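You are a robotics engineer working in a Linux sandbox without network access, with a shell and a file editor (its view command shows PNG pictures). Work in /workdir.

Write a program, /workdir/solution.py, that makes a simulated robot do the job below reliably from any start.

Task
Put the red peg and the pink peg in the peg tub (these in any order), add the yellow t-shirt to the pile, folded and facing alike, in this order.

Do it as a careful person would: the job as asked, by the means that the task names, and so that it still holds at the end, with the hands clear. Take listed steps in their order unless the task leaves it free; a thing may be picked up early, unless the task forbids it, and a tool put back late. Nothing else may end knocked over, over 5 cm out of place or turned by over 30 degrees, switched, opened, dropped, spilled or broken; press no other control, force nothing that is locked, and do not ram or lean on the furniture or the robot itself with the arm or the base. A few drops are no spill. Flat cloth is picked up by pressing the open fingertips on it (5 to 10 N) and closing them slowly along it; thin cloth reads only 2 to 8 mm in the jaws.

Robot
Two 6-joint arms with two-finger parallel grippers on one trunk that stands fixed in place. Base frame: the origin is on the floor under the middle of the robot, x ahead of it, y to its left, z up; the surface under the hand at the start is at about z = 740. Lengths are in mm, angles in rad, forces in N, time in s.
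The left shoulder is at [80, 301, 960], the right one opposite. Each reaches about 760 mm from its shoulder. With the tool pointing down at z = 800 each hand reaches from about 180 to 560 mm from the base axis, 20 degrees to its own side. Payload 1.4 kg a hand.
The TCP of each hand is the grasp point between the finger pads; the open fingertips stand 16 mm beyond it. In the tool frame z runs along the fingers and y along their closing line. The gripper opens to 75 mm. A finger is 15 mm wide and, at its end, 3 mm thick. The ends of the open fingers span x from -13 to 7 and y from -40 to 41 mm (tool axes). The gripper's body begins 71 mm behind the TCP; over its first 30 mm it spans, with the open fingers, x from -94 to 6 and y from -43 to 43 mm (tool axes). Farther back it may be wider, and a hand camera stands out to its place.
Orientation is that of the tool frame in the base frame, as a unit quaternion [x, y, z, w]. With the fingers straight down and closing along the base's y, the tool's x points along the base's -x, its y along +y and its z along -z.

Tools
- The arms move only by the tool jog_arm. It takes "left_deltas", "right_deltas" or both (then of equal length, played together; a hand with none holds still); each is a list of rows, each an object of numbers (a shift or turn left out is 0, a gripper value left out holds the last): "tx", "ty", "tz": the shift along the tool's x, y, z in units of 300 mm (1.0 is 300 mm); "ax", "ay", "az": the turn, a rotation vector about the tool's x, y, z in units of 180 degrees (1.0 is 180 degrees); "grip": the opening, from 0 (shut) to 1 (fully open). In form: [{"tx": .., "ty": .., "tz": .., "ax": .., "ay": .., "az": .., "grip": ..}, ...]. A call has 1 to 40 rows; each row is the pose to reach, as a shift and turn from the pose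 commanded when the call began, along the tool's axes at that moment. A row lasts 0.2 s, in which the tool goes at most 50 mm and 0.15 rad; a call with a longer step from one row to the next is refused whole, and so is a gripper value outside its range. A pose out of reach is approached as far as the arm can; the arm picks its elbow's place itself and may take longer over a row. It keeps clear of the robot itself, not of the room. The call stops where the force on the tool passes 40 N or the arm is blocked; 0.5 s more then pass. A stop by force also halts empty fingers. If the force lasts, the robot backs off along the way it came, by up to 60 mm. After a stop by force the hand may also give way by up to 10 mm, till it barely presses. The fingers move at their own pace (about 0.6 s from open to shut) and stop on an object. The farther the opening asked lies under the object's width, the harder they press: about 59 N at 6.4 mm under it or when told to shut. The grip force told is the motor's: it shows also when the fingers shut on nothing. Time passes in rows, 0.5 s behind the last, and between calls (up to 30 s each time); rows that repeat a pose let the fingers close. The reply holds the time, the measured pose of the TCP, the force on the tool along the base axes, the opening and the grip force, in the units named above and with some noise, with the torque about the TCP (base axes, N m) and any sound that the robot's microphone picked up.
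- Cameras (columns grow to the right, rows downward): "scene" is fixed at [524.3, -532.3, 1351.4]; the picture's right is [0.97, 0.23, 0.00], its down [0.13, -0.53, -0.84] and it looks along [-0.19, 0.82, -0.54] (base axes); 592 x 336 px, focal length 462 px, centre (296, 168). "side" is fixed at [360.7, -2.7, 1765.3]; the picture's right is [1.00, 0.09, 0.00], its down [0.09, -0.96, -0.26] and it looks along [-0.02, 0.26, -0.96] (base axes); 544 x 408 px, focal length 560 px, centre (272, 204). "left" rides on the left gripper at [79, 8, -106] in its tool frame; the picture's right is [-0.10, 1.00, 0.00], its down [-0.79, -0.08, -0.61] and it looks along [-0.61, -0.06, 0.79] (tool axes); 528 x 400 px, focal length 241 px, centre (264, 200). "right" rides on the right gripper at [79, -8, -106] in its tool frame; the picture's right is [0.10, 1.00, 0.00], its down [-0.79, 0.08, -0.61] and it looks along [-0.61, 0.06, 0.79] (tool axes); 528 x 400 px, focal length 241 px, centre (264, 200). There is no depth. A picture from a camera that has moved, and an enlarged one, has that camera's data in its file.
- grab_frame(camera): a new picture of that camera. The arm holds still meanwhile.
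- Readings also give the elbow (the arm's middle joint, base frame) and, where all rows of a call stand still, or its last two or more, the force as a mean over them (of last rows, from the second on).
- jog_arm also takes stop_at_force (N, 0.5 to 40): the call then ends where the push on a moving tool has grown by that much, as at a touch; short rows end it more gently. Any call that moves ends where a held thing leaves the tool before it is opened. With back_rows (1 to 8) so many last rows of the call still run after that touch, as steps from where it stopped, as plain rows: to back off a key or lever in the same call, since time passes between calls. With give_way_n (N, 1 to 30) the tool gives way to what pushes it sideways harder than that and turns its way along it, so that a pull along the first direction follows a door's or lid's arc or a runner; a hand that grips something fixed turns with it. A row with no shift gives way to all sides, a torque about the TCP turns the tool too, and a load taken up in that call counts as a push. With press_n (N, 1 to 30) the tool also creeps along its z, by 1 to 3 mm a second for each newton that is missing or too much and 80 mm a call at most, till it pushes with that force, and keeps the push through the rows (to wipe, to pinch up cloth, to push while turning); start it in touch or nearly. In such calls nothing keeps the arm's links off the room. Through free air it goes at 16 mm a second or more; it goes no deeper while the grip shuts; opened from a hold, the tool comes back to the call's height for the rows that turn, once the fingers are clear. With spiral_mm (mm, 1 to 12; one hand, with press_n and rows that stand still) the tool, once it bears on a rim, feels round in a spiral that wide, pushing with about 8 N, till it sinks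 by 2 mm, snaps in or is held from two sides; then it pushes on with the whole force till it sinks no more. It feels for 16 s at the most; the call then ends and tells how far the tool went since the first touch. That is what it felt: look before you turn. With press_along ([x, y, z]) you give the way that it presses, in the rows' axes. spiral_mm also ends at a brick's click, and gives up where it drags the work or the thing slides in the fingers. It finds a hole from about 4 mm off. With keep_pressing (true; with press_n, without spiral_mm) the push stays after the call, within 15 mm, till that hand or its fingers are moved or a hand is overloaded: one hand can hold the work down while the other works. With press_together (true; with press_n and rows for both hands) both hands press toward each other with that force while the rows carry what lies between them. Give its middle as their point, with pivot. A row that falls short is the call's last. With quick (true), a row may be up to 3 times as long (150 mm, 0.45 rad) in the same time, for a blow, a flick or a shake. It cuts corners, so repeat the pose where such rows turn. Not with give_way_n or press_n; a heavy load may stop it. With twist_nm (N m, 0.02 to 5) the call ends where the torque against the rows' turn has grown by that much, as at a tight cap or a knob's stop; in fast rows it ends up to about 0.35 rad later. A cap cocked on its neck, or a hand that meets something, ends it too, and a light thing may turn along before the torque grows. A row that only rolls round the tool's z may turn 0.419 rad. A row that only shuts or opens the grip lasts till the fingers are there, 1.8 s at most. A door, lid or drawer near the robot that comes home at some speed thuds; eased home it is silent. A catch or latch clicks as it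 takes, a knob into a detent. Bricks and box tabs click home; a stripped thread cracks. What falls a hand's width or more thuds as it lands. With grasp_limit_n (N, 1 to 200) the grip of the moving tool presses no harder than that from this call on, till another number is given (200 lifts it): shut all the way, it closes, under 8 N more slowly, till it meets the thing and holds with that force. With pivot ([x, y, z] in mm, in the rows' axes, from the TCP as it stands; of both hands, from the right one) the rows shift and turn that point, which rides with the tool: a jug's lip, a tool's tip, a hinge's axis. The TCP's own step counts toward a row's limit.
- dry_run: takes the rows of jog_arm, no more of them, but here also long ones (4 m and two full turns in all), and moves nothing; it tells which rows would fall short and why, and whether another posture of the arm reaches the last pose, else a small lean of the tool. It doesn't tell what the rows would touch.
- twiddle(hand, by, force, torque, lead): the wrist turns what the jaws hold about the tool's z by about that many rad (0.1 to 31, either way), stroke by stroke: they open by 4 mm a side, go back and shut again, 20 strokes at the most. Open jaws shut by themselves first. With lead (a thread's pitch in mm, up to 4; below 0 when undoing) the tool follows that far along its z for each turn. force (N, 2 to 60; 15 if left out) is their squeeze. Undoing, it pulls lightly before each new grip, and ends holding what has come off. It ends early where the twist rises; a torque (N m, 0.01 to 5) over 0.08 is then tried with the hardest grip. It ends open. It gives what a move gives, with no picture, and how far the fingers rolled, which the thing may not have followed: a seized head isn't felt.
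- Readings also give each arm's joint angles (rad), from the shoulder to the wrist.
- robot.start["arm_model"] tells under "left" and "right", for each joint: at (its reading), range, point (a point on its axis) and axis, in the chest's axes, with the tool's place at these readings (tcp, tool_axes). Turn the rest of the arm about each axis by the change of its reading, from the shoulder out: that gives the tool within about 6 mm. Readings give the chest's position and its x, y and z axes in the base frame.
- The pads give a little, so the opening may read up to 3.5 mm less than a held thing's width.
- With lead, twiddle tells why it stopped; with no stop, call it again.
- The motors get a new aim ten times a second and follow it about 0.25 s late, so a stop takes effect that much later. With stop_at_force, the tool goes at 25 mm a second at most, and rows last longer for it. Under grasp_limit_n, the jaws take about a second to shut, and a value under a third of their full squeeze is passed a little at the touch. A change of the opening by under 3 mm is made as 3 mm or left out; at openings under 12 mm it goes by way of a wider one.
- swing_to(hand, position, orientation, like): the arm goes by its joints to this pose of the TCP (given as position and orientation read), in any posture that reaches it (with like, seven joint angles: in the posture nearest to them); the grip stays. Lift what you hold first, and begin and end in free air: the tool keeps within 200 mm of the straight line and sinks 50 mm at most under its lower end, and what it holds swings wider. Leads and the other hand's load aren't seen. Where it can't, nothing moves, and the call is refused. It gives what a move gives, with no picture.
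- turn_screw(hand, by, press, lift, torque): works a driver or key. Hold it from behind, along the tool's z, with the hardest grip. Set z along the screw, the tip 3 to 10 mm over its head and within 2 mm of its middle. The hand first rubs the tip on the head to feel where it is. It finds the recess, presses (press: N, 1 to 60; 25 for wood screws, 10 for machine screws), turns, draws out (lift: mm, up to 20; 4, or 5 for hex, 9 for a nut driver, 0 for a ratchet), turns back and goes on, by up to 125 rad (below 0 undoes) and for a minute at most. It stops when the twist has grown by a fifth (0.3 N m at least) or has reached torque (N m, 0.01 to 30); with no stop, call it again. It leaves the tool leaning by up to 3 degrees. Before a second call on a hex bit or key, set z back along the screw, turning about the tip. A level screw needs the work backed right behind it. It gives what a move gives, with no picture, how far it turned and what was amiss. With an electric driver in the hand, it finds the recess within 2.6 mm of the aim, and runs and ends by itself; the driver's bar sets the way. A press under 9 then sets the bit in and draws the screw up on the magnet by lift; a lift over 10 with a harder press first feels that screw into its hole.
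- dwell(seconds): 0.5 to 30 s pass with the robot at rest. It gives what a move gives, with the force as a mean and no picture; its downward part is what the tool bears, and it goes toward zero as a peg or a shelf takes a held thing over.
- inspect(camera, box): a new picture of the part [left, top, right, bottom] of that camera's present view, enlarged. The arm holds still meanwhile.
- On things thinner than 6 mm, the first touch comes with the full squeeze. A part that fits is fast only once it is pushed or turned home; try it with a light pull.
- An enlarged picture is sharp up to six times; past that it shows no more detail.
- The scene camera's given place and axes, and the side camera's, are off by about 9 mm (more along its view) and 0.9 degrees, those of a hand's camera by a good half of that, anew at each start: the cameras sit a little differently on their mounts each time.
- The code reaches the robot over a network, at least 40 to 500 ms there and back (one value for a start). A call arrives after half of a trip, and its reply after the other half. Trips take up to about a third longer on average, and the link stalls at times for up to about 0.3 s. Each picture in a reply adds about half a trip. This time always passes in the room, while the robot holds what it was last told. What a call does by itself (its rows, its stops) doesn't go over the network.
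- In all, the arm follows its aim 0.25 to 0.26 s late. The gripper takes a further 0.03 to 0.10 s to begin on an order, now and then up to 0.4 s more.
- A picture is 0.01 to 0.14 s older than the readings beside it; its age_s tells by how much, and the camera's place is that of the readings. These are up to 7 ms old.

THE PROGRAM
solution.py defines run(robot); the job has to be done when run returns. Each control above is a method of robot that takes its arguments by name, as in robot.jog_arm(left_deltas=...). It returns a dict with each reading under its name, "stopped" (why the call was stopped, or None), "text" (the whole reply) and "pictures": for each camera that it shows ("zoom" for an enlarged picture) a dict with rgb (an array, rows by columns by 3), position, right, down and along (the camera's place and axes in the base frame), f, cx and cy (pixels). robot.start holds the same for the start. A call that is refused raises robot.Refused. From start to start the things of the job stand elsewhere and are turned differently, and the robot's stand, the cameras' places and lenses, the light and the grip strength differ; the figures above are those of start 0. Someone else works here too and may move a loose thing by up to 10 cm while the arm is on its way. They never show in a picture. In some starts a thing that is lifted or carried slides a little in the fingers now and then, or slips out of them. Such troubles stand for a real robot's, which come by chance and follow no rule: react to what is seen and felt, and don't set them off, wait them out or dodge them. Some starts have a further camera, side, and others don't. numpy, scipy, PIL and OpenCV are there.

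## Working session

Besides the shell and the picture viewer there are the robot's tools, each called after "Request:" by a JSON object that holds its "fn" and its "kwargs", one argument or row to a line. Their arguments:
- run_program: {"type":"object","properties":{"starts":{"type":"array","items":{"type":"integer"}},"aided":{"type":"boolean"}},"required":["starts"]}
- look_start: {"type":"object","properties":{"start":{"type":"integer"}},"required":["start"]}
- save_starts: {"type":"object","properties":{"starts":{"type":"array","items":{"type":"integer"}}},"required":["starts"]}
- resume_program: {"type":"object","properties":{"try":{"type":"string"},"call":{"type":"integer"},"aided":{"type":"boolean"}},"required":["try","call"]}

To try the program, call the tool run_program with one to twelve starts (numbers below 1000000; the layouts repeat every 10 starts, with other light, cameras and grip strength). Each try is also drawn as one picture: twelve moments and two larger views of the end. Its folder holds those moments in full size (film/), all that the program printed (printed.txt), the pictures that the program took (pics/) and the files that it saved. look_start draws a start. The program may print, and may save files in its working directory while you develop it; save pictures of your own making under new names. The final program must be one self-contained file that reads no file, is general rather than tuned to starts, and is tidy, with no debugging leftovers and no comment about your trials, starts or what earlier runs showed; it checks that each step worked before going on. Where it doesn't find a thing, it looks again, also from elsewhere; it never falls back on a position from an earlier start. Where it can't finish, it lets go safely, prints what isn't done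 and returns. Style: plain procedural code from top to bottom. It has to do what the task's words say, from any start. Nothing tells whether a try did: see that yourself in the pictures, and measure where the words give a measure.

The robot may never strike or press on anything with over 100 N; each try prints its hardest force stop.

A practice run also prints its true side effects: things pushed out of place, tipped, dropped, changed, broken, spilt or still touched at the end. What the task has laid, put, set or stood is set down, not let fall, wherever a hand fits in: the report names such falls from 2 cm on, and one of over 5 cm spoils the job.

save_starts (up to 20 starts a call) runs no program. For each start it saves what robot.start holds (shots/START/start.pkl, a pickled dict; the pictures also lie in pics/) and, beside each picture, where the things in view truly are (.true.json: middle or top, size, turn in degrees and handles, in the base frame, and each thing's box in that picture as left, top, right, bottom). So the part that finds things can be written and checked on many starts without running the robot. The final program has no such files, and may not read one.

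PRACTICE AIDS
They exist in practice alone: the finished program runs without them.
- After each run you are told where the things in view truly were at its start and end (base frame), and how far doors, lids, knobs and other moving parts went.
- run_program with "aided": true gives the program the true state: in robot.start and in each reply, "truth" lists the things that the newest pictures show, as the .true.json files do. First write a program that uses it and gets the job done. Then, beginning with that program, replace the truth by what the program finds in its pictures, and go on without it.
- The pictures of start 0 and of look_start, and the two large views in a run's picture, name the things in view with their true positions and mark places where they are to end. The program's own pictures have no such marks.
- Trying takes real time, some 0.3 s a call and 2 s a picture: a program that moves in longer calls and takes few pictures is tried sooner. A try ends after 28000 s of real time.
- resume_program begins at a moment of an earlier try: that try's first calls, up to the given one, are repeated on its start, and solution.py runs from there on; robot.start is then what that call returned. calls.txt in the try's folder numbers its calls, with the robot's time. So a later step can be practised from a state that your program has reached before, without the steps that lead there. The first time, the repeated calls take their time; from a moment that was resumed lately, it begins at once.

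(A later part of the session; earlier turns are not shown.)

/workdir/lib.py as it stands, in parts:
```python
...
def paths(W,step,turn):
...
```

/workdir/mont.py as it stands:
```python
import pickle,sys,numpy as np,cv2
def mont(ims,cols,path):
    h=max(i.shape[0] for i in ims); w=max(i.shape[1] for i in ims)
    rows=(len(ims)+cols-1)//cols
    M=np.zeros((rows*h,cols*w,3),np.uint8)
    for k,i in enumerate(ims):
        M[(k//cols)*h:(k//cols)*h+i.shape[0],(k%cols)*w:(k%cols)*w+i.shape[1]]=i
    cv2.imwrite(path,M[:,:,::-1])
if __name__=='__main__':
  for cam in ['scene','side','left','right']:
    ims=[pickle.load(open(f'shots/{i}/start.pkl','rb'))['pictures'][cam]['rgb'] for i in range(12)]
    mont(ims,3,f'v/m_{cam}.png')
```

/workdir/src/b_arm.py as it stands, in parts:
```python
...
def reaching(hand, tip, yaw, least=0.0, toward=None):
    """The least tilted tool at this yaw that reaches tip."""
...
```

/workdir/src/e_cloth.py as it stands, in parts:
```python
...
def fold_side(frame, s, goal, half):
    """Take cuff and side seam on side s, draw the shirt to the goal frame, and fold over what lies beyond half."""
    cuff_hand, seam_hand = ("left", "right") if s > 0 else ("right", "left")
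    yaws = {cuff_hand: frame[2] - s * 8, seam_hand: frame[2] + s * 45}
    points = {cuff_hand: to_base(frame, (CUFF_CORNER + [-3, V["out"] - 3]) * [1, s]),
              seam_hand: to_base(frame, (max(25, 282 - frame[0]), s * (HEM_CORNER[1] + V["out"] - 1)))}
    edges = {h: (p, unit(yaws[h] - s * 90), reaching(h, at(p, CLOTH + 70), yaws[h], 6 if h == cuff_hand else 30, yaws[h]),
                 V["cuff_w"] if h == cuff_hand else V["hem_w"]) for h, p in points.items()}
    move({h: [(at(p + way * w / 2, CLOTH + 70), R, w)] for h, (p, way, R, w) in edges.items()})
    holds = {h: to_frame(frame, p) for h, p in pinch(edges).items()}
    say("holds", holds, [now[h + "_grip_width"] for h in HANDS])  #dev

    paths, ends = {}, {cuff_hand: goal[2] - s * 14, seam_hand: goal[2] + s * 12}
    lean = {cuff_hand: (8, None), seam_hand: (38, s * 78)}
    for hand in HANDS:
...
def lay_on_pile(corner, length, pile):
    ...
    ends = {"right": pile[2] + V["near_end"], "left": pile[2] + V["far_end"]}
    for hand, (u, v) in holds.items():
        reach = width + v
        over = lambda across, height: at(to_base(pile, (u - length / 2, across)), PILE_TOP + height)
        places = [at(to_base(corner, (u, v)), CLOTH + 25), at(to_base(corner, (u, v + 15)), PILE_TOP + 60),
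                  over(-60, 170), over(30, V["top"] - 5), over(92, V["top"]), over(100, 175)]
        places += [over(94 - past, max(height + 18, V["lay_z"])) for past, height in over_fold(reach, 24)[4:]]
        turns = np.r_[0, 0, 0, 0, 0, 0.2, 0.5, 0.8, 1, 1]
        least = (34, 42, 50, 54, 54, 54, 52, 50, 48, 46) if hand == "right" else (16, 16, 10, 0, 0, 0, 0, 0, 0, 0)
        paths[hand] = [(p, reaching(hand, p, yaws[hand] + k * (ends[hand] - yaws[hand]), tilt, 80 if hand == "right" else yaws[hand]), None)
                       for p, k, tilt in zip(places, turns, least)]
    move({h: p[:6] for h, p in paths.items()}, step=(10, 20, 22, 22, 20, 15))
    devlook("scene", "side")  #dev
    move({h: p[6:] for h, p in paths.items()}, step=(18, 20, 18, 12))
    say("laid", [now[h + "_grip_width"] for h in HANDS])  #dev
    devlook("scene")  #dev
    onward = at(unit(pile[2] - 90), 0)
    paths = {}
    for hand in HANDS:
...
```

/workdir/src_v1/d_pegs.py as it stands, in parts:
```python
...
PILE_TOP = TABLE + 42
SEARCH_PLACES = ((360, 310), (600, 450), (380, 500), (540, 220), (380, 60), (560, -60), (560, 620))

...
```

```bash
cd /workdir; cat src/x6.py mock.py rr.py vv.py pv.py
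```

```text
import re
def main():
    set_up_arms(); rest(*HANDS)
    data=pickle.load(open('/workdir/poses.pkl','rb'))
    for key,calls in data.items():
        say('==',key)
        for name,rs in calls:
            if not name.startswith(('fold','press','pinch','lay','rest')): continue
            bad=[]
            for r in rs[::2]+rs[-1:]:
                res=[]
                for m in (0,15,30):
                    rows={h:[dict(sent=(r[h][0]+[0,SIDE[h]*k,k/3],r[h][1]),opening=r[h][2]*75) for k in (90,-m/2 if min(r['left'][0][1]-r['right'][0][1],999)<300 else 0)] for h in HANDS}
                    for h in HANDS: rows[h][1]['sent'][0][2]=r[h][0][2]; rows[h][1]['sent'][0][0]-=m/2*(r[h][0][0]<350)
                    try: t=robot.dry_run(**{h+'_deltas':as_deltas(h,rows[h]) for h in HANDS})['text']
                    except Exception as e: t='REFUSED '+str(e)
                    if re.search(r'short: row (1, )?2',t) or 'REF' in t:
                        bad.append((m,[r[h][0].round().astype(int).tolist() for h in HANDS],re.findall(r'(left|right) hand would fall short: row ([\d, ]+)\(row \d: ([^;]*); short by (\d+)',t) or t)); break
            if bad: say(name,len(bad),'of',len(rs[::2])+1,min(bad,key=lambda b:b[0]))
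import pickle,sys,os,numpy as np,cv2,time
os.makedirs('/tmp/w',exist_ok=True); os.chdir('/tmp/w'); sys.path.insert(0,'/workdir')
import solution as S
from scipy.spatial.transform import Rotation as Rot
POSES=[]
class Mock:
    def __init__(s,i):
        s.start=pickle.load(open(f'/workdir/shots/{i}/start.pkl','rb')); s.t=0; s.shapes=[]; s.minx=999; s.held=3
    def init(s):
        s.q={h:S.joints(h) for h in S.HANDS}; s.c={h:S.chain(h,s.q[h])[:2] for h in S.HANDS}; s.g={h:75 for h in S.HANDS}
    def reply(s):
        r=dict(time=round(s.t,1),stopped=None,text='')
        for h in S.HANDS:
            q=np.zeros(7); q[S.arms[h]['used']]=S.arms[h]['q'] if 0 else s.q[h]; p,R=S.chain(h,s.q[h])[:2]
            r.update({h+'_joint angles':q,h+'_position':p,h+'_orientation':Rot.from_matrix(R).as_quat(),h+'_force':[0,0,0],h+'_grip_width':max(s.g[h],s.held)})
        return r
    def jog_arm(s,**k):
        n=0; got={}
        for h in S.HANDS:
            rows=k.get(h+'_deltas')
            if not rows: continue
            assert len(rows)<=40; n=len(rows); p0,R0=s.c[h]; lp,lR=p0,R0
            for r in rows:
                p=p0+R0@np.array([r['tx'],r['ty'],r['tz']])*300; R=R0@S.rotation(np.array([r['ax'],r['ay'],r['az']])*np.pi)
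                assert np.linalg.norm(p-lp)<=50 and np.linalg.norm(S.rotation_vector(R@lR.T))<=.15; assert 0<=r['grip']<=1
                lp,lR=p,R; s.g[h]=r['grip']*75
                got.setdefault(h,[]).append((p,R,r['grip']))
                cam=p+R@S.CAMERA
                if cam[2]<900 and cam[0]<186: S.say('   !! camera',h,cam.round(),p.round())
            s.c[h]=(p,R); s.last[h]=True
        f=sys._getframe(2); POSES.append((f'{f.f_code.co_name}:{f.f_lineno}',[{h:got[h][i] if h in got else (*s.c[h],s.g[h]/75) for h in S.HANDS} for i in range(n)]))
        s.t+=n*.2+.5; return s.reply()
    def dwell(s,seconds): s.t+=seconds; return s.reply()
    def dry_run(s,**k): return dict(text='ok')
    def grab_frame(s,camera):
        p=s.start['pictures'][camera]
        if camera not in S.HANDS: return dict(pictures={camera:p})
        R0=S.from_quaternion(s.start[camera+'_orientation']); t,R=S.chain(camera,s.q[camera])[:2]; T=R@R0.T
        o=dict(p,position=t+T@(np.array(p['position'])-s.start[camera+'_position']),**{k:T@p[k] for k in('right','down','along')})
        v=dict(link=None,place=o['position'],axes=np.array([o['right'],o['down'],o['along']]).T,f=p['f'],centre=np.array([p['cx'],p['cy']]))
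        im=np.full(p['rgb'].shape,160,'u1')
        for poly,z,col in s.shapes: cv2.fillPoly(im,[np.clip(S.project(v,np.c_[poly,np.full(len(poly),z)]),-5000,5000).round().astype('i4')],col)
        o['rgb']=im; return dict(pictures={camera:o})
def setup(i):
    m=S.robot=Mock(i); S.whites.clear(); S.now.clear(); S.set_up_arms(); m.init(); m.last={}
    S.SAG=S.SAG*0; S.whites.update(left=np.ones(3),right=np.ones(3))
    for h in S.HANDS: S.restart_from_reading(h)
    tr=S.trace
    def trace(paths):
        for h in paths: m.q[h]=S.arms[h]['q']
        S.now.update(m.reply())
        s=f"  {sys._getframe(2).f_code.co_name}:{sys._getframe(2).f_lineno} t={S.now['time']}"
        for h in paths: p,R=S.pose(h); s+=f" |{h[0]} {p.round().astype(int)} tilt {np.degrees(np.arccos(-R[2,2])):.0f} q3 {m.q[h][2]:.2f}"
        S.say(s)
    S.trace=trace
    return m
Y=(220,190,40)
def box(a,b,c,d): return np.array([(a,c),(b,c),(b,d),(a,d)],float)
if __name__=='__main__':
  S.say=lambda *a: print(*a); S.devlook=lambda *a:None; out={}
  for x0,yc,pile in ((259,150,(397,542,14)),(200,150,(351,541,0)),(209,100,(378,548,-11)),(245,50,(391,433,8))):
    m=setup(0); S.rest(*S.HANDS); frame=np.array([x0,yc,0.]); goal=np.array([255,max(20,frame[1]-122),0]); POSES.clear(); pile=np.array(pile+(220,185),float)
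    try:
        S.fold_side(frame,-1,goal,S.V['right_half']); S.rest(*S.HANDS); S.fold_side(goal,1,goal,94); S.rest(*S.HANDS)
        m.shapes=[(S.to_base(goal,box(0,449,-166,92)),746,Y)]
        points=S.yellow_outline([S.look_at_shirt(goal,(225,-20))],goal,746); S.rest('left')
        m.shapes=[(S.to_base(goal,box(150,270,-166,92)),746,Y)]
        f=S.fold_in_half(goal,points); S.rest(*S.HANDS)
        m.shapes=[(S.to_base(f,box(0,232,-166,92)),754,Y)]
        corner,length=S.measure_bundle(S.look_at_shirt(f,(115,0)),f)
        work=np.r_[S.to_base(corner,(114,S.V['gap']+95)),corner[2]]
        S.push_pile(pile,work); S.look_at_shirt(corner,(115,60)); S.rest('left')
        S.lay_on_pile(corner,length,work); S.rest(*S.HANDS); S.look_at_shirt(work,(0,0)); S.push_pile(work,pile); S.rest('left')
    except S.Failed:
        import traceback; traceback.print_exc(file=sys.stdout)
    out[(x0,yc)]=list(POSES)
  pickle.dump(out,open('/workdir/poses.pkl','wb'))
import sys,glob,pickle,cv2,numpy as np,re
from mont import mont
# rr.py cols mm_per_px x0,x1,y0,y1,z run marker...   (marker: text of a log line; takes the view just before it; '$' = last view)
def rect(v,box,res):
    x0,x1,y0,y1,z=box; X,Y=np.meshgrid(np.arange(x1,x0,-res),np.arange(y1,y0,-res),indexing='ij')
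    d=(np.dstack([X,Y,X*0+z])-v['place'])@v['axes']; p=d[...,:2]/np.maximum(d[...,2:],1e-3)*v['f']+v['centre']-.5
    im=cv2.remap(v['rgb'],np.clip(p,-9,9000).astype('f4'),None,cv2.INTER_CUBIC)
    g=200/max(1,np.percentile(im.max(2),90)); im=np.clip(im*g,0,255).astype('u1')
    for x in range(int(x0//50+1)*50,int(x1),50):
        for y in range(int(y0//50+1)*50,int(y1),50): cv2.circle(im,(int((y1-y)/res),int((x1-x)/res)),1,(0,0,255) if y else (255,0,0),-1)
    return im
def views(d,marker):
    last=None; out=[]
    for l in open(d+'/log.txt'):
        m=re.match(r'\s+(view\d+_(left|right))',l)
        if m: last=m.group(1)
        elif last and l.startswith(marker): out.append(last)
    return [last] if marker=='$' else out
if __name__=='__main__':
    cols=int(sys.argv[1]); res=float(sys.argv[2]); box=eval(sys.argv[3]); ims=[]
    for m in sys.argv[5:]:
        for d in sorted(sum((glob.glob(f'runs/{r}*') for r in sys.argv[4].split(',')),[])):
            for n in views(d,m):
                v=pickle.load(open(f'{d}/{n}.pkl','rb')); b=box
                if box[0]<0:
                    p=[float(a) for a in re.search(r'^pile \[(.*)\]',open(d+'/log.txt').read(),re.M).group(1).split()]; b=(p[0]+box[0],p[0]+box[1],p[1]+box[2],p[1]+box[3],box[4])
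                im=rect(v,b,res)
                if box[0]<0:
                    c,s=np.cos(np.radians(p[2])),np.sin(np.radians(p[2])); q=np.array([(-114,-94),(114,-94),(114,94),(-114,94)])@[[c,s],[-s,c]]+p[:2]
                    cv2.polylines(im,[np.c_[(b[3]-q[:,1])/res,(b[1]-q[:,0])/res].astype('i4')],True,(255,0,255),1)
                cv2.putText(im,d[5:].replace('_start',' s')+' '+n[4:7],(4,14),0,.5,(255,255,255)); ims.append(im)
    mont(ims,cols,'v/p.png'); print(len(ims))
import sys,glob,pickle,cv2,numpy as np
from mont import mont
# vv.py cols scale mode(r raw,l labels,b both) run/viewNNN ...
PAL=np.array([(0,0,0),(190,190,190),(240,220,0),(0,170,0),(230,0,0),(255,120,220),(0,80,255),(120,70,20)],'u1')
cols=int(sys.argv[1]); sc=float(sys.argv[2]); mode=sys.argv[3]; ims=[]
for p in sys.argv[4:]:
    r,n=p.split('/')
    for f in sorted(glob.glob(f'runs/{r}/view{n}_*.pkl')):
        v=pickle.load(open(f,'rb'))
        for im in ([v['rgb']] if mode=='r' else [PAL[v['labels']]] if mode=='l' else [v['rgb'],PAL[v['labels']]]):
            im=cv2.resize(np.ascontiguousarray(im),None,fx=sc,fy=sc,interpolation=cv2.INTER_AREA if sc<1 else cv2.INTER_CUBIC)
            cv2.putText(im,f[5:-4].replace('_start',' s').replace('/view',' '),(4,14),0,0.5,(255,255,255),1); ims.append(im)
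mont(ims,cols,'v/p.png'); print(len(ims))
import sys,glob,cv2,numpy as np
from mont import mont
# pv.py rundir cols scale pattern...
d=sys.argv[1]; cols=int(sys.argv[2]); sc=float(sys.argv[3])
fs=[]
for p in sys.argv[4:]: fs+=sorted(glob.glob(f'runs/{d}*/{p}.png' if '/' in p else f'runs/{d}*/pics/{p}.png'))
fs=[f for f in fs if '/pics/000_' not in f or '000' in ''.join(sys.argv[4:])]
ims=[]
for f in fs:
    im=cv2.resize(cv2.imread(f),None,fx=sc,fy=sc,interpolation=cv2.INTER_CUBIC if sc>1 else cv2.INTER_AREA)
    cv2.putText(im,f.split('/')[1][:14]+' '+f.split('/')[-1][:-4],(4,14),0,0.5,(255,255,255),1)
    ims.append(im[:,:,::-1])
mont(ims,cols,'v/p.png'); print(len(ims))
```

View /workdir/start0/pics/000_side.png

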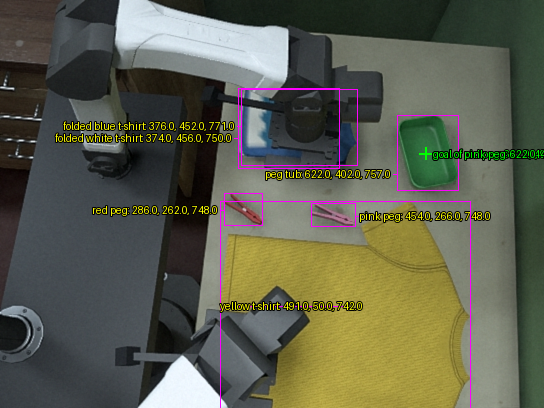

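```bash
cd /workdir; python3 - <<'E'
import re
p='src/e_cloth.py'; s=open(p).read()
s=s.replace('max(25, 282 - frame[0])','max(25, 288 - frame[0])').replace('6 if h == cuff_hand else 30, yaws[h]','6 if h == cuff_hand else 33, yaws[h]')
s=s.replace('''        least = (34, 42, 50, 54, 54, 54, 52, 50, 48, 46) if hand == "right" else (16, 16, 10, 0, 0, 0, 0, 0, 0, 0)
        paths[hand] = [(p, reaching(hand, p, yaws[hand] + k * (ends[hand] - yaws[hand]), tilt, 80 if hand == "right" else yaws[hand]), None)
                       for p, k, tilt in zip(places, turns, least)]''','''        least = (34, 42, 50, 54, 54, 54, 52, 50, 48, 46) if hand == "right" else (16, 16, 18, 22, 22, 18, 10, 4, 0, 0)
        towards = [80] * 10 if hand == "right" else (-55, -50, -35, -20, -15, -15, -20, -30, -40, -40)
        paths[hand] = [(p, reaching(hand, p, yaws[hand] + k * (ends[hand] - yaws[hand]), tilt, toward), None)
                       for p, k, tilt, toward in zip(places, turns, least, towards)]''')
open(p,'w').write(s)
p='src/d_pegs.py'; s=open(p).read()
s=s.replace("SEARCH_PLACES = ((360, 310), (600, 450), (380, 500), (540, 220), (380, 60), (560, -60), (560, 620))","SEARCH_PLACES = ((360, 310), (600, 450), (380, 500), (280, 270), (500, 260), (280, 400), (380, 60), (560, -60), (560, 620))")
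open(p,'w').write(s)
E
./mk.sh x5.py; timeout 500 python3 mock.py > /tmp/mock.txt 2>&1; grep -n -i "error\|Failed\|!!" /tmp/mock.txt | head; grep lay_on /tmp/mock.txt | head -20
```

```text
  lay_on_pile:988 t=103.7 |r [311 114 830] tilt 30 q3 1.63 |l [479 114 830] tilt 16 q3 1.36
  lay_on_pile:1004 t=114.7 |r [323 353 957] tilt 62 q3 0.49 |l [462 353 957] tilt 18 q3 1.45
  lay_on_pile:1006 t=118.6 |r [323 175 800] tilt 46 q3 1.71 |l [462 173 800] tilt 0 q3 1.20
  lay_on_pile:1015 t=120.9 |l [462 135 880] tilt 0 q3 0.85 |r [323  47 880] tilt 46 q3 2.05
  lay_on_pile:988 t=103.3 |r [311 114 830] tilt 30 q3 1.63 |l [479 114 830] tilt 16 q3 1.36
  lay_on_pile:1004 t=114.3 |r [323 353 957] tilt 62 q3 0.49 |l [462 353 957] tilt 18 q3 1.45
  lay_on_pile:1006 t=118.2 |r [323 175 800] tilt 46 q3 1.71 |l [462 173 800] tilt 0 q3 1.20
  lay_on_pile:1015 t=120.5 |l [462 135 880] tilt 0 q3 0.85 |r [323  47 880] tilt 46 q3 2.05
  lay_on_pile:988 t=104.2 |r [313 106 830] tilt 30 q3 1.66 |l [481 106 830] tilt 16 q3 1.32
  lay_on_pile:1004 t=115.0 |r [326 345 957] tilt 60 q3 0.42 |l [464 345 957] tilt 18 q3 1.44
  lay_on_pile:1006 t=118.9 |r [325 167 800] tilt 46 q3 1.74 |l [464 165 800] tilt 0 q3 1.16
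  lay_on_pile:1015 t=121.2 |l [464 127 880] tilt 0 q3 0.78 |r [325  39 880] tilt 46 q3 2.06
  lay_on_pile:988 t=101.7 |r [313 106 830] tilt 30 q3 1.66 |l [481 106 830] tilt 16 q3 1.32
  lay_on_pile:1004 t=112.5 |r [326 345 957] tilt 60 q3 0.42 |l [464 345 957] tilt 18 q3 1.44
  lay_on_pile:1006 t=116.4 |r [325 167 800] tilt 46 q3 1.74 |l [464 165 800] tilt 0 q3 1.16
  lay_on_pile:1015 t=118.7 |l [464 127 880] tilt 0 q3 0.78 |r [325  39 880] tilt 46 q3 2.06
```

Request:
{"fn": "run_program", "kwargs": {
  "starts": [0,3,6,8,10,13,16,18,29,23,26,28],
  "aided": true
}}

```text
start 0: the program ran to its end; ended at 322 s after 161 calls; force stops 0; side effects: none; picture: runs/019_start0/film.png
truly, at the start (base frame, mm): red peg middle [286.0, 262.0, 748.0], turned -32.0 degrees; peg tub middle [622.0, 402.0, 757.0], turned -75.0 degrees; pink peg middle [454.0, 266.0, 748.0], turned -16.0 degrees; yellow t-shirt middle [491.0, 50.0, 742.0], its own corners (two of the hem, then the upper outer ends) [[259.0, -117.0, 742.0], [260.0, 216.0, 742.0], [606.0, 302.0, 743.0], [606.0, -203.0, 743.0]], the middle of its top edge [694.0, 50.0, 742.0], 100% lying open; folded blue t-shirt middle [376.0, 452.0, 771.0], turned -88.0 degrees; folded white t-shirt middle [374.0, 456.0, 750.0], turned -91.0 degrees; side panel middle [285.0, -345.0, 768.0], turned -90.0 degrees; side panel middle [337.0, -345.0, 768.0], turned -90.0 degrees; green roof middle [425.0, -341.0, 750.0], turned -90.0 degrees
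truly, at the end (base frame, mm): red peg middle [639.0, 411.0, 752.0], turned 107.0 degrees; peg tub middle [622.0, 402.0, 757.0], turned -75.0 degrees; pink peg middle [611.0, 404.0, 752.0], turned 106.0 degrees; yellow t-shirt middle [387.0, 430.0, 794.0], its own corners (two of the hem, then the upper outer ends) [[514.0, 471.0, 783.0], [462.0, 360.0, 795.0], [446.0, 471.0, 803.0], [407.0, 492.0, 788.0]], the middle of its top edge [492.0, 431.0, 790.0], 27% lying open; side panel middle [285.0, -345.0, 768.0], turned -90.0 degrees; side panel middle [337.0, -345.0, 768.0], turned -90.0 degrees; folded blue t-shirt middle [394.0, 450.0, 771.0], turned -95.0 degrees; folded white t-shirt middle [390.0, 421.0, 750.0], turned -93.0 degrees; long bench middle [295.0, -500.0, 749.0], turned -90.0 degrees; green roof middle [425.0, -341.0, 750.0], turned -90.0 degrees; long bench middle [295.0, -615.0, 749.0], turned -90.0 degrees; floor board middle [548.0, -445.0, 779.0], turned -90.0 degrees; driver seat middle [295.0, -710.0, 757.0], turned -90.0 degrees

start 3: the program ran to its end; ended at 311 s after 169 calls; force stops 0; side effects: none; picture: runs/019_start3/film.png
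truly, at the start (base frame, mm): red peg middle [311.0, 307.0, 748.0], turned 2.0 degrees; peg tub middle [645.0, 447.0, 757.0], turned 120.0 degrees; pink peg middle [416.0, 334.0, 748.0], turned -7.0 degrees; yellow t-shirt middle [491.0, 100.0, 742.0], its own corners (two of the hem, then the upper outer ends) [[259.0, -67.0, 742.0], [260.0, 266.0, 742.0], [606.0, 352.0, 743.0], [606.0, -153.0, 743.0]], the middle of its top edge [694.0, 100.0, 742.0], 100% lying open; folded blue t-shirt middle [384.0, 492.0, 771.0], turned -82.0 degrees; folded white t-shirt middle [384.0, 500.0, 750.0], turned -84.0 degrees; side panel middle [285.0, -295.0, 768.0], turned -90.0 degrees; side panel middle [337.0, -295.0, 768.0], turned -90.0 degrees; green roof middle [425.0, -291.0, 750.0], turned -90.0 degrees
truly, at the end (base frame, mm): red peg middle [659.0, 458.0, 752.0], turned 120.0 degrees; peg tub middle [645.0, 447.0, 757.0], turned 120.0 degrees; pink peg middle [635.0, 445.0, 752.0], turned 121.0 degrees; yellow t-shirt middle [342.0, 484.0, 791.0], its own corners (two of the hem, then the upper outer ends) [[435.0, 473.0, 785.0], [218.0, 508.0, 741.0], [417.0, 493.0, 799.0], [374.0, 523.0, 794.0]], the middle of its top edge [476.0, 487.0, 783.0], 28% lying open; side panel middle [285.0, -295.0, 768.0], turned -90.0 degrees; side panel middle [337.0, -295.0, 768.0], turned -90.0 degrees; long bench middle [295.0, -450.0, 749.0], turned -90.0 degrees; folded white t-shirt middle [391.0, 484.0, 750.0], turned -82.0 degrees; folded blue t-shirt middle [390.0, 506.0, 771.0], turned -82.0 degrees; green roof middle [425.0, -291.0, 750.0], turned -90.0 degrees; long bench middle [295.0, -565.0, 749.0], turned -90.0 degrees; floor board middle [548.0, -395.0,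 779.0], turned -90.0 degrees; driver seat middle [295.0, -660.0, 757.0], turned -90.0 degrees; windscreen frame middle [295.0, -715.0, 768.0], turned -90.0 degrees

start 6: the program ran to its end; ended at 317 s after 169 calls; force stops 0; side effects: tee pile was pushed out of place; picture: runs/019_start6/film.png
truly, at the start (base frame, mm): red peg middle [276.0, 341.0, 748.0], turned -11.0 degrees; peg tub middle [609.0, 493.0, 757.0], turned -164.0 degrees; pink peg middle [374.0, 341.0, 748.0], turned 0.0 degrees; yellow t-shirt middle [441.0, 150.0, 742.0], its own corners (two of the hem, then the upper outer ends) [[210.0, -17.0, 742.0], [210.0, 316.0, 742.0], [556.0, 402.0, 743.0], [556.0, -102.0, 743.0]], the middle of its top edge [644.0, 150.0, 742.0], 100% lying open; folded blue t-shirt middle [351.0, 541.0, 771.0], turned -90.0 degrees; folded white t-shirt middle [349.0, 543.0, 750.0], turned -93.0 degrees; side panel middle [287.0, -245.0, 768.0], turned -90.0 degrees; side panel middle [235.0, -245.0, 768.0], turned -90.0 degrees; green roof middle [375.0, -241.0, 750.0], turned -90.0 degrees
truly, at the end (base frame, mm): red peg middle [607.0, 511.0, 752.0], turned 14.0 degrees; peg tub middle [610.0, 493.0, 757.0], turned -164.0 degrees; pink peg middle [610.0, 489.0, 753.0], turned 17.0 degrees; yellow t-shirt middle [321.0, 536.0, 790.0], its own corners (two of the hem, then the upper outer ends) [[478.0, 559.0, 787.0], [451.0, 482.0, 790.0], [287.0, 574.0, 787.0], [263.0, 550.0, 767.0]], the middle of its top edge [383.0, 568.0, 783.0], 28% lying open; long bench middle [245.0, -400.0, 749.0], turned -90.0 degrees; side panel middle [287.0, -245.0, 768.0], turned -90.0 degrees; side panel middle [235.0, -245.0, 768.0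], turned -90.0 degrees; long bench middle [245.0, -515.0, 749.0], turned -90.0 degrees; green roof middle [375.0, -241.0, 750.0], turned -90.0 degrees; folded white t-shirt middle [385.0, 492.0, 750.0], turned -104.0 degrees; folded blue t-shirt middle [389.0, 530.0, 771.0], turned -101.0 degrees; floor board middle [498.0, -345.0, 779.0], turned -90.0 degrees; driver seat middle [245.0, -610.0, 757.0], turned -90.0 degrees; windscreen frame middle [245.0, -665.0, 768.0], turned -90.0 degrees; leaflet middle [644.0, -510.0, 873.0], turned -90.0 degrees

start 8: the program ran to its end; ended at 341 s after 172 calls; force stops 0; side effects: none; picture: runs/019_start8/film.png
truly, at the start (base frame, mm): red peg middle [283.0, 376.0, 748.0], turned -16.0 degrees; peg tub middle [704.0, 443.0, 757.0], turned -6.0 degrees; pink peg middle [418.0, 365.0, 748.0], turned 5.0 degrees; yellow t-shirt middle [491.0, 150.0, 742.0], its own corners (two of the hem, then the upper outer ends) [[260.0, -17.0, 742.0], [260.0, 316.0, 742.0], [606.0, 402.0, 743.0], [606.0, -103.0, 743.0]], the middle of its top edge [694.0, 150.0, 742.0], 100% lying open; side panel middle [285.0, -245.0, 768.0], turned -90.0 degrees; folded blue t-shirt middle [397.0, 542.0, 771.0], turned -76.0 degrees; side panel middle [337.0, -245.0, 768.0], turned -90.0 degrees; folded white t-shirt middle [396.0, 551.0, 750.0], turned -78.0 degrees; green roof middle [425.0, -241.0, 750.0], turned -90.0 degrees
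truly, at the end (base frame, mm): red peg middle [724.0, 460.0, 752.0], turned -24.0 degrees; peg tub middle [709.0, 445.0, 757.0], turned -7.0 degrees; pink peg middle [705.0, 441.0, 752.0], turned -17.0 degrees; yellow t-shirt middle [400.0, 527.0, 795.0], its own corners (two of the hem, then the upper outer ends) [[499.0, 609.0, 779.0], [497.0, 516.0, 790.0], [435.0, 592.0, 804.0], [408.0, 596.0, 793.0]], the middle of its top edge [501.0, 561.0, 788.0], 25% lying open; long bench middle [295.0, -400.0, 749.0], turned -90.0 degrees; side panel middle [285.0, -245.0, 768.0], turned -90.0 degrees; side panel middle [337.0, -245.0, 768.0], turned -90.0 degrees; long bench middle [295.0, -515.0, 749.0], turned -90.0 degrees; green roof middle [425.0, -241.0, 750.0], turned -90.0 degrees; folded blue t-shirt middle [392.0, 551.0, 771.0], turned -74.0 degrees; folded white t-shirt middle [395.0, 536.0, 750.0], turned -75.0 degrees; driver seat middle [295.0, -610.0, 757.0], turned -90.0 degrees; floor board middle [548.0, -345.0, 779.0], turned -90.0 degrees; windscreen frame middle [295.0, -665.0, 768.0], turned -90.0 degrees

start 10: the program ran to its end; ended at 285 s after 151 calls; force stops 0; side effects: tee pile was pushed out of place; picture: runs/019_start10/film.png
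truly, at the start (base frame, mm): red peg middle [286.0, 262.0, 748.0], turned -32.0 degrees; peg tub middle [622.0, 402.0, 757.0], turned -75.0 degrees; pink peg middle [454.0, 266.0, 748.0], turned -16.0 degrees; yellow t-shirt middle [491.0, 50.0, 742.0], its own corners (two of the hem, then the upper outer ends) [[259.0, -117.0, 742.0], [260.0, 216.0, 742.0], [606.0, 302.0, 743.0], [606.0, -203.0, 743.0]], the middle of its top edge [694.0, 50.0, 742.0], 100% lying open; folded blue t-shirt middle [376.0, 452.0, 771.0], turned -88.0 degrees; folded white t-shirt middle [374.0, 456.0, 750.0], turned -91.0 degrees; side panel middle [285.0, -345.0, 768.0], turned -90.0 degrees; side panel middle [337.0, -345.0, 768.0], turned -90.0 degrees; green roof middle [425.0, -341.0, 750.0], turned -90.0 degrees
truly, at the end (base frame, mm): red peg middle [642.0, 408.0, 752.0], turned 102.0 degrees; peg tub middle [624.0, 402.0, 757.0], turned -75.0 degrees; pink peg middle [614.0, 403.0, 752.0], turned 105.0 degrees; yellow t-shirt middle [320.0, 269.0, 793.0], its own corners (two of the hem, then the upper outer ends) [[295.0, 216.0, 750.0], [391.0, 316.0, 809.0], [304.0, 300.0, 778.0], [355.0, 317.0, 818.0]], the middle of its top edge [389.0, 294.0, 783.0], 18% lying open; side panel middle [285.0, -345.0, 768.0], turned -90.0 degrees; side panel middle [337.0, -345.0, 768.0], turned -90.0 degrees; long bench middle [295.0, -500.0, 749.0], turned -90.0 degrees; green roof middle [425.0, -341.0, 750.0], turned -90.0 degrees; folded blue t-shirt middle [425.0, 257.0, 771.0], turned -91.0 degrees; folded white t-shirt middle [423.0, 256.0, 750.0], turned -94.0 degrees; long bench middle [295.0, -615.0, 749.0], turned -90.0 degrees; floor board middle [548.0, -445.0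, 779.0], turned -90.0 degrees; driver seat middle [295.0, -710.0, 757.0], turned -90.0 degrees; windscreen frame middle [295.0, -765.0, 768.0], turned -90.0 degrees

start 13: the program ran to its end; ended at 318 s after 157 calls; force stops 0; side effects: tee pile was pushed out of place; picture: runs/019_start13/film.png
truly, at the start (base frame, mm): red peg middle [311.0, 307.0, 748.0], turned 2.0 degrees; peg tub middle [645.0, 447.0, 757.0], turned 120.0 degrees; pink peg middle [416.0, 334.0, 748.0], turned -7.0 degrees; yellow t-shirt middle [491.0, 100.0, 742.0], its own corners (two of the hem, then the upper outer ends) [[259.0, -67.0, 742.0], [260.0, 266.0, 742.0], [606.0, 352.0, 743.0], [606.0, -153.0, 743.0]], the middle of its top edge [694.0, 100.0, 742.0], 100% lying open; folded blue t-shirt middle [384.0, 492.0, 771.0], turned -82.0 degrees; folded white t-shirt middle [384.0, 500.0, 750.0], turned -84.0 degrees; side panel middle [285.0, -295.0, 768.0], turned -90.0 degrees; side panel middle [337.0, -295.0, 768.0], turned -90.0 degrees; green roof middle [425.0, -291.0, 750.0], turned -90.0 degrees
truly, at the end (base frame, mm): red peg middle [662.0, 457.0, 752.0], turned 122.0 degrees; peg tub middle [645.0, 447.0, 757.0], turned 120.0 degrees; pink peg middle [643.0, 447.0, 752.0], turned 115.0 degrees; yellow t-shirt middle [434.0, 43.0, 751.0], its own corners (two of the hem, then the upper outer ends) [[524.0, 1.0, 748.0], [516.0, 48.0, 745.0], [476.0, -6.0, 751.0], [462.0, 87.0, 750.0]], the middle of its top edge [554.0, 43.0, 742.0], 29% lying open; side panel middle [285.0, -295.0, 768.0], turned -90.0 degrees; side panel middle [337.0, -295.0, 768.0], turned -90.0 degrees; long bench middle [295.0, -450.0, 749.0], turned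 -90.0 degrees; folded white t-shirt middle [419.0, 322.0, 750.0], turned -93.0 degrees; folded blue t-shirt middle [380.0, 492.0, 762.0], turned -81.0 degrees; green roof middle [425.0, -291.0, 750.0], turned -90.0 degrees; long bench middle [295.0, -565.0, 749.0], turned -90.0 degrees; floor board middle [548.0, -395.0, 779.0], turned -90.0 degrees; driver seat middle [295.0, -660.0, 757.0], turned -90.0 degrees

start 16: the program ran to its end; ended at 322 s after 184 calls; force stops 0; side effects: tee pile was pushed out of place; tee pile was pushed out of place; picture: runs/019_start16/film.png
truly, at the start (base frame, mm): red peg middle [276.0, 341.0, 748.0], turned -11.0 degrees; peg tub middle [609.0, 493.0, 757.0], turned -164.0 degrees; pink peg middle [375.0, 341.0, 748.0], turned 0.0 degrees; yellow t-shirt middle [441.0, 150.0, 742.0], its own corners (two of the hem, then the upper outer ends) [[210.0, -17.0, 742.0], [210.0, 316.0, 742.0], [556.0, 402.0, 743.0], [556.0, -103.0, 743.0]], the middle of its top edge [644.0, 150.0, 742.0], 100% lying open; folded blue t-shirt middle [351.0, 541.0, 771.0], turned -90.0 degrees; side panel middle [287.0, -245.0, 768.0], turned -90.0 degrees; side panel middle [235.0, -245.0, 768.0], turned -90.0 degrees; folded white t-shirt middle [349.0, 543.0, 750.0], turned -93.0 degrees; green roof middle [375.0, -241.0, 750.0], turned -90.0 degrees
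truly, at the end (base frame, mm): red peg middle [603.0, 505.0, 752.0], turned 17.0 degrees; peg tub middle [605.0, 491.0, 757.0], turned -164.0 degrees; pink peg middle [603.0, 482.0, 753.0], turned 21.0 degrees; yellow t-shirt middle [324.0, 492.0, 779.0], its own corners (two of the hem, then the upper outer ends) [[422.0, 434.0, 766.0], [440.0, 472.0, 787.0], [316.0, 462.0, 773.0], [360.0, 530.0, 777.0]], the middle of its top edge [404.0, 459.0, 762.0], 19% lying open; long bench middle [245.0, -400.0, 749.0], turned -90.0 degrees; side panel middle [287.0, -245.0, 768.0], turned -90.0 degrees; side panel middle [235.0, -245.0, 768.0], turned -90.0 degrees; folded white t-shirt middle [395.0, 291.0, 750.0], turned -102.0 degrees; green roof middle [375.0, -241.0, 750.0], turned -90.0 degrees; long bench middle [245.0, -515.0, 749.0], turned -90.0 degrees; folded blue t-shirt middle [384.0, 488.0, 750.0], turned -99.0 degrees; floor board middle [498.0, -345.0, 779.0], turned -90.0 degrees; driver seat middle [245.0, -610.0, 757.0], turned -90.0 degrees; windscreen frame middle [245.0, -665.0, 768.0], turned -90.0 degrees; leaflet middle [643.0, -510.0, 873.0], turned -90.0 degrees

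start 18: the program ran to its end; ended at 323 s after 171 calls; force stops 0; side effects: none; picture: runs/019_start18/film.png
truly, at the start (base frame, mm): red peg middle [283.0, 376.0, 748.0], turned -16.0 degrees; peg tub middle [704.0, 443.0, 757.0], turned -6.0 degrees; pink peg middle [418.0, 365.0, 748.0], turned 5.0 degrees; yellow t-shirt middle [491.0, 150.0, 742.0], its own corners (two of the hem, then the upper outer ends) [[260.0, -17.0, 742.0], [260.0, 316.0, 742.0], [606.0, 402.0, 743.0], [606.0, -103.0, 743.0]], the middle of its top edge [694.0, 150.0, 742.0], 100% lying open; folded blue t-shirt middle [397.0, 542.0, 771.0], turned -76.0 degrees; folded white t-shirt middle [396.0, 551.0, 750.0], turned -78.0 degrees; side panel middle [285.0, -245.0, 768.0], turned -90.0 degrees; side panel middle [337.0, -245.0, 768.0], turned -90.0 degrees; green roof middle [425.0, -241.0, 750.0], turned -90.0 degrees
truly, at the end (base frame, mm): red peg middle [715.0, 460.0, 752.0], turned -36.0 degrees; peg tub middle [716.0, 450.0, 757.0], turned -8.0 degrees; pink peg middle [701.0, 448.0, 752.0], turned -31.0 degrees; yellow t-shirt middle [385.0, 529.0, 799.0], its own corners (two of the hem, then the upper outer ends) [[460.0, 500.0, 784.0], [384.0, 560.0, 806.0], [448.0, 574.0, 796.0], [412.0, 589.0, 804.0]], the middle of its top edge [511.0, 541.0, 783.0], 27% lying open; long bench middle [295.0, -400.0, 749.0], turned -90.0 degrees; side panel middle [285.0, -245.0, 768.0], turned -90.0 degrees; side panel middle [337.0, -245.0, 768.0], turned -90.0 degrees; long bench middle [295.0, -515.0, 749.0], turned -90.0 degrees; green roof middle [425.0, -241.0, 750.0], turned -90.0 degrees; folded white t-shirt middle [423.0, 514.0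, 750.0], turned -86.0 degrees; folded blue t-shirt middle [413.0, 547.0, 771.0], turned -80.0 degrees; driver seat middle [295.0, -610.0, 757.0], turned -90.0 degrees; floor board middle [548.0, -345.0, 779.0], turned -90.0 degrees; windscreen frame middle [295.0, -665.0, 768.0], turned -90.0 degrees

start 29: the program ran to its end; ended at 320 s after 171 calls; force stops 0; side effects: none; picture: runs/019_start29/film.png
truly, at the start (base frame, mm): red peg middle [277.0, 243.0, 748.0], turned -9.0 degrees; peg tub middle [656.0, 547.0, 757.0], turned 112.0 degrees; pink peg middle [338.0, 290.0, 748.0], turned 0.0 degrees; yellow t-shirt middle [491.0, 50.0, 742.0], its own corners (two of the hem, then the upper outer ends) [[259.0, -117.0, 742.0], [260.0, 216.0, 742.0], [606.0, 302.0, 743.0], [606.0, -203.0, 743.0]], the middle of its top edge [694.0, 50.0, 742.0], 100% lying open; folded blue t-shirt middle [391.0, 433.0, 771.0], turned -82.0 degrees; folded white t-shirt middle [391.0, 441.0, 750.0], turned -85.0 degrees; side panel middle [285.0, -345.0, 768.0], turned -90.0 degrees; side panel middle [337.0, -345.0, 768.0], turned -90.0 degrees
truly, at the end (base frame, mm): red peg middle [667.0, 555.0, 752.0], turned 121.0 degrees; peg tub middle [650.0, 546.0, 757.0], turned 114.0 degrees; pink peg middle [641.0, 542.0, 753.0], turned 121.0 degrees; yellow t-shirt middle [385.0, 404.0, 793.0], its own corners (two of the hem, then the upper outer ends) [[496.0, 480.0, 784.0], [471.0, 380.0, 799.0], [422.0, 457.0, 806.0], [401.0, 465.0, 793.0]], the middle of its top edge [484.0, 430.0, 789.0], 24% lying open; side panel middle [285.0, -345.0, 768.0], turned -90.0 degrees; side panel middle [337.0, -345.0, 768.0], turned -90.0 degrees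; folded blue t-shirt middle [390.0, 448.0, 771.0], turned -83.0 degrees; folded white t-shirt middle [394.0, 428.0, 750.0], turned -83.0 degrees; long bench middle [295.0, -500.0, 749.0], turned -90.0 degrees; green roof middle [425.0, -341.0, 750.0], turned -90.0 degrees; long bench middle [295.0, -615.0, 749.0], turned -90.0 degrees; floor board middle [548.0, -445.0, 779.0], turned -90.0 degrees; driver seat middle [295.0, -710.0, 757.0], turned -90.0 degrees

start 23: the program ran to its end; ended at 298 s after 159 calls; force stops 0; side effects: tee pile was pushed out of place; picture: runs/019_start23/film.png
truly, at the start (base frame, mm): red peg middle [311.0, 307.0, 748.0], turned 2.0 degrees; peg tub middle [645.0, 447.0, 757.0], turned 120.0 degrees; pink peg middle [416.0, 334.0, 748.0], turned -7.0 degrees; yellow t-shirt middle [491.0, 100.0, 742.0], its own corners (two of the hem, then the upper outer ends) [[259.0, -67.0, 742.0], [260.0, 266.0, 742.0], [606.0, 352.0, 743.0], [606.0, -153.0, 743.0]], the middle of its top edge [694.0, 100.0, 742.0], 100% lying open; folded blue t-shirt middle [384.0, 492.0, 771.0], turned -82.0 degrees; folded white t-shirt middle [384.0, 500.0, 750.0], turned -84.0 degrees; side panel middle [285.0, -295.0, 768.0], turned -90.0 degrees; side panel middle [337.0, -295.0, 768.0], turned -90.0 degrees; green roof middle [425.0, -291.0, 750.0], turned -90.0 degrees
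truly, at the end (base frame, mm): red peg middle [659.0, 462.0, 752.0], turned 123.0 degrees; peg tub middle [644.0, 446.0, 757.0], turned 120.0 degrees; pink peg middle [638.0, 445.0, 752.0], turned 119.0 degrees; yellow t-shirt middle [427.0, 12.0, 749.0], its own corners (two of the hem, then the upper outer ends) [[501.0, -116.0, 762.0], [528.0, 66.0, 748.0], [462.0, -27.0, 749.0], [441.0, -50.0, 751.0]], the middle of its top edge [545.0, 19.0, 742.0], 37% lying open; side panel middle [285.0, -295.0, 768.0], turned -90.0 degrees; side panel middle [337.0, -295.0, 768.0], turned -90.0 degrees; long bench middle [295.0, -450.0, 749.0], turned -90.0 degrees; green roof middle [425.0, -291.0, 750.0], turned -90.0 degrees; folded blue t-shirt middle [388.0, 479.0, 750.0], turned -84.0 degrees; folded white t-shirt middle [438.0, 283.0, 750.0], turned -95.0 degrees; long bench middle [295.0, -565.0, 749.0], turned -90.0 degrees; floor board middle [548.0, -395.0, 779.0], turned -90.0 degrees; driver seat middle [295.0, -660.0, 757.0], turned -90.0 degrees; windscreen frame middle [295.0, -715.0, 768.0], turned -90.0 degrees

start 26: the program ran to its end; ended at 316 s after 164 calls; force stops 0; side effects: tee pile was pushed out of place; tee pile was pushed out of place; picture: runs/019_start26/film.png
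truly, at the start (base frame, mm): red peg middle [276.0, 341.0, 748.0], turned -11.0 degrees; peg tub middle [609.0, 493.0, 757.0], turned -164.0 degrees; pink peg middle [375.0, 341.0, 748.0], turned 0.0 degrees; yellow t-shirt middle [441.0, 150.0, 742.0], its own corners (two of the hem, then the upper outer ends) [[210.0, -17.0, 742.0], [210.0, 316.0, 742.0], [556.0, 402.0, 743.0], [556.0, -103.0, 743.0]], the middle of its top edge [644.0, 150.0, 742.0], 100% lying open; folded blue t-shirt middle [351.0, 541.0, 771.0], turned -90.0 degrees; folded white t-shirt middle [349.0, 543.0, 750.0], turned -93.0 degrees; side panel middle [287.0, -245.0, 768.0], turned -90.0 degrees; side panel middle [235.0, -245.0, 768.0], turned -90.0 degrees; green roof middle [375.0, -241.0, 750.0], turned -90.0 degrees
truly, at the end (base frame, mm): red peg middle [594.0, 513.0, 752.0], turned 19.0 degrees; peg tub middle [610.0, 492.0, 757.0], turned -164.0 degrees; pink peg middle [606.0, 488.0, 752.0], turned 17.0 degrees; yellow t-shirt middle [248.0, 454.0, 783.0], its own corners (two of the hem, then the upper outer ends) [[330.0, 392.0, 762.0], [321.0, 470.0, 811.0], [249.0, 474.0, 759.0], [249.0, 407.0, 768.0]], the middle of its top edge [287.0, 549.0, 781.0], 18% lying open; long bench middle [245.0, -400.0, 749.0], turned -90.0 degrees; side panel middle [287.0, -245.0, 768.0], turned -90.0 degrees; side panel middle [235.0, -245.0, 768.0], turned -90.0 degrees; folded white t-shirt middle [394.0, 445.0, 750.0], turned -107.0 degrees; folded blue t-shirt middle [395.0, 508.0, 771.0], turned -93.0 degrees; long bench middle [245.0, -515.0, 749.0], turned -90.0 degrees; green roof middle [375.0, -241.0, 750.0], turned -90.0 degrees; floor board middle [498.0, -345.0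, 779.0], turned -90.0 degrees; driver seat middle [245.0, -610.0, 757.0], turned -90.0 degrees; windscreen frame middle [245.0, -665.0, 768.0], turned -90.0 degrees; leaflet middle [643.0, -510.0, 873.0], turned -90.0 degrees

start 28: the program ran to its end; ended at 320 s after 169 calls; force stops 0; side effects: none; picture: runs/019_start28/film.png
truly, at the start (base frame, mm): red peg middle [283.0, 376.0, 748.0], turned -16.0 degrees; peg tub middle [704.0, 443.0, 757.0], turned -6.0 degrees; pink peg middle [418.0, 365.0, 748.0], turned 5.0 degrees; yellow t-shirt middle [491.0, 150.0, 742.0], its own corners (two of the hem, then the upper outer ends) [[260.0, -17.0, 742.0], [260.0, 316.0, 742.0], [606.0, 402.0, 743.0], [606.0, -103.0, 743.0]], the middle of its top edge [694.0, 150.0, 742.0], 100% lying open; folded blue t-shirt middle [397.0, 542.0, 771.0], turned -76.0 degrees; folded white t-shirt middle [396.0, 551.0, 750.0], turned -78.0 degrees; side panel middle [285.0, -245.0, 768.0], turned -90.0 degrees; side panel middle [337.0, -245.0, 768.0], turned -90.0 degrees; green roof middle [425.0, -241.0, 750.0], turned -90.0 degrees
truly, at the end (base frame, mm): red peg middle [720.0, 458.0, 752.0], turned -29.0 degrees; peg tub middle [708.0, 446.0, 757.0], turned -7.0 degrees; pink peg middle [706.0, 442.0, 752.0], turned -22.0 degrees; yellow t-shirt middle [381.0, 522.0, 799.0], its own corners (two of the hem, then the upper outer ends) [[475.0, 566.0, 785.0], [420.0, 564.0, 799.0], [442.0, 570.0, 798.0], [401.0, 586.0, 794.0]], the middle of its top edge [492.0, 545.0, 783.0], 24% lying open; long bench middle [295.0, -400.0, 749.0], turned -90.0 degrees; side panel middle [285.0, -245.0, 768.0], turned -90.0 degrees; side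 panel middle [337.0, -245.0, 768.0], turned -90.0 degrees; long bench middle [295.0, -515.0, 749.0], turned -90.0 degrees; green roof middle [425.0, -241.0, 750.0], turned -90.0 degrees; folded white t-shirt middle [420.0, 507.0, 750.0], turned -88.0 degrees; folded blue t-shirt middle [409.0, 543.0, 771.0], turned -81.0 degrees; driver seat middle [295.0, -610.0, 757.0], turned -90.0 degrees; floor board middle [548.0, -345.0, 779.0], turned -90.0 degrees; windscreen frame middle [295.0, -665.0, 768.0], turned -90.0 degrees
```

```bash
cd /workdir; python3 rr.py 4 1.0 200,580,-230,170,752 019 bundle; cp v/p.png v/p1.png;  python3 rr.py 4 1.0 -180,180,-200,180,790 019 placed; cp v/p.png v/p2.png
```

```text
24
12
```

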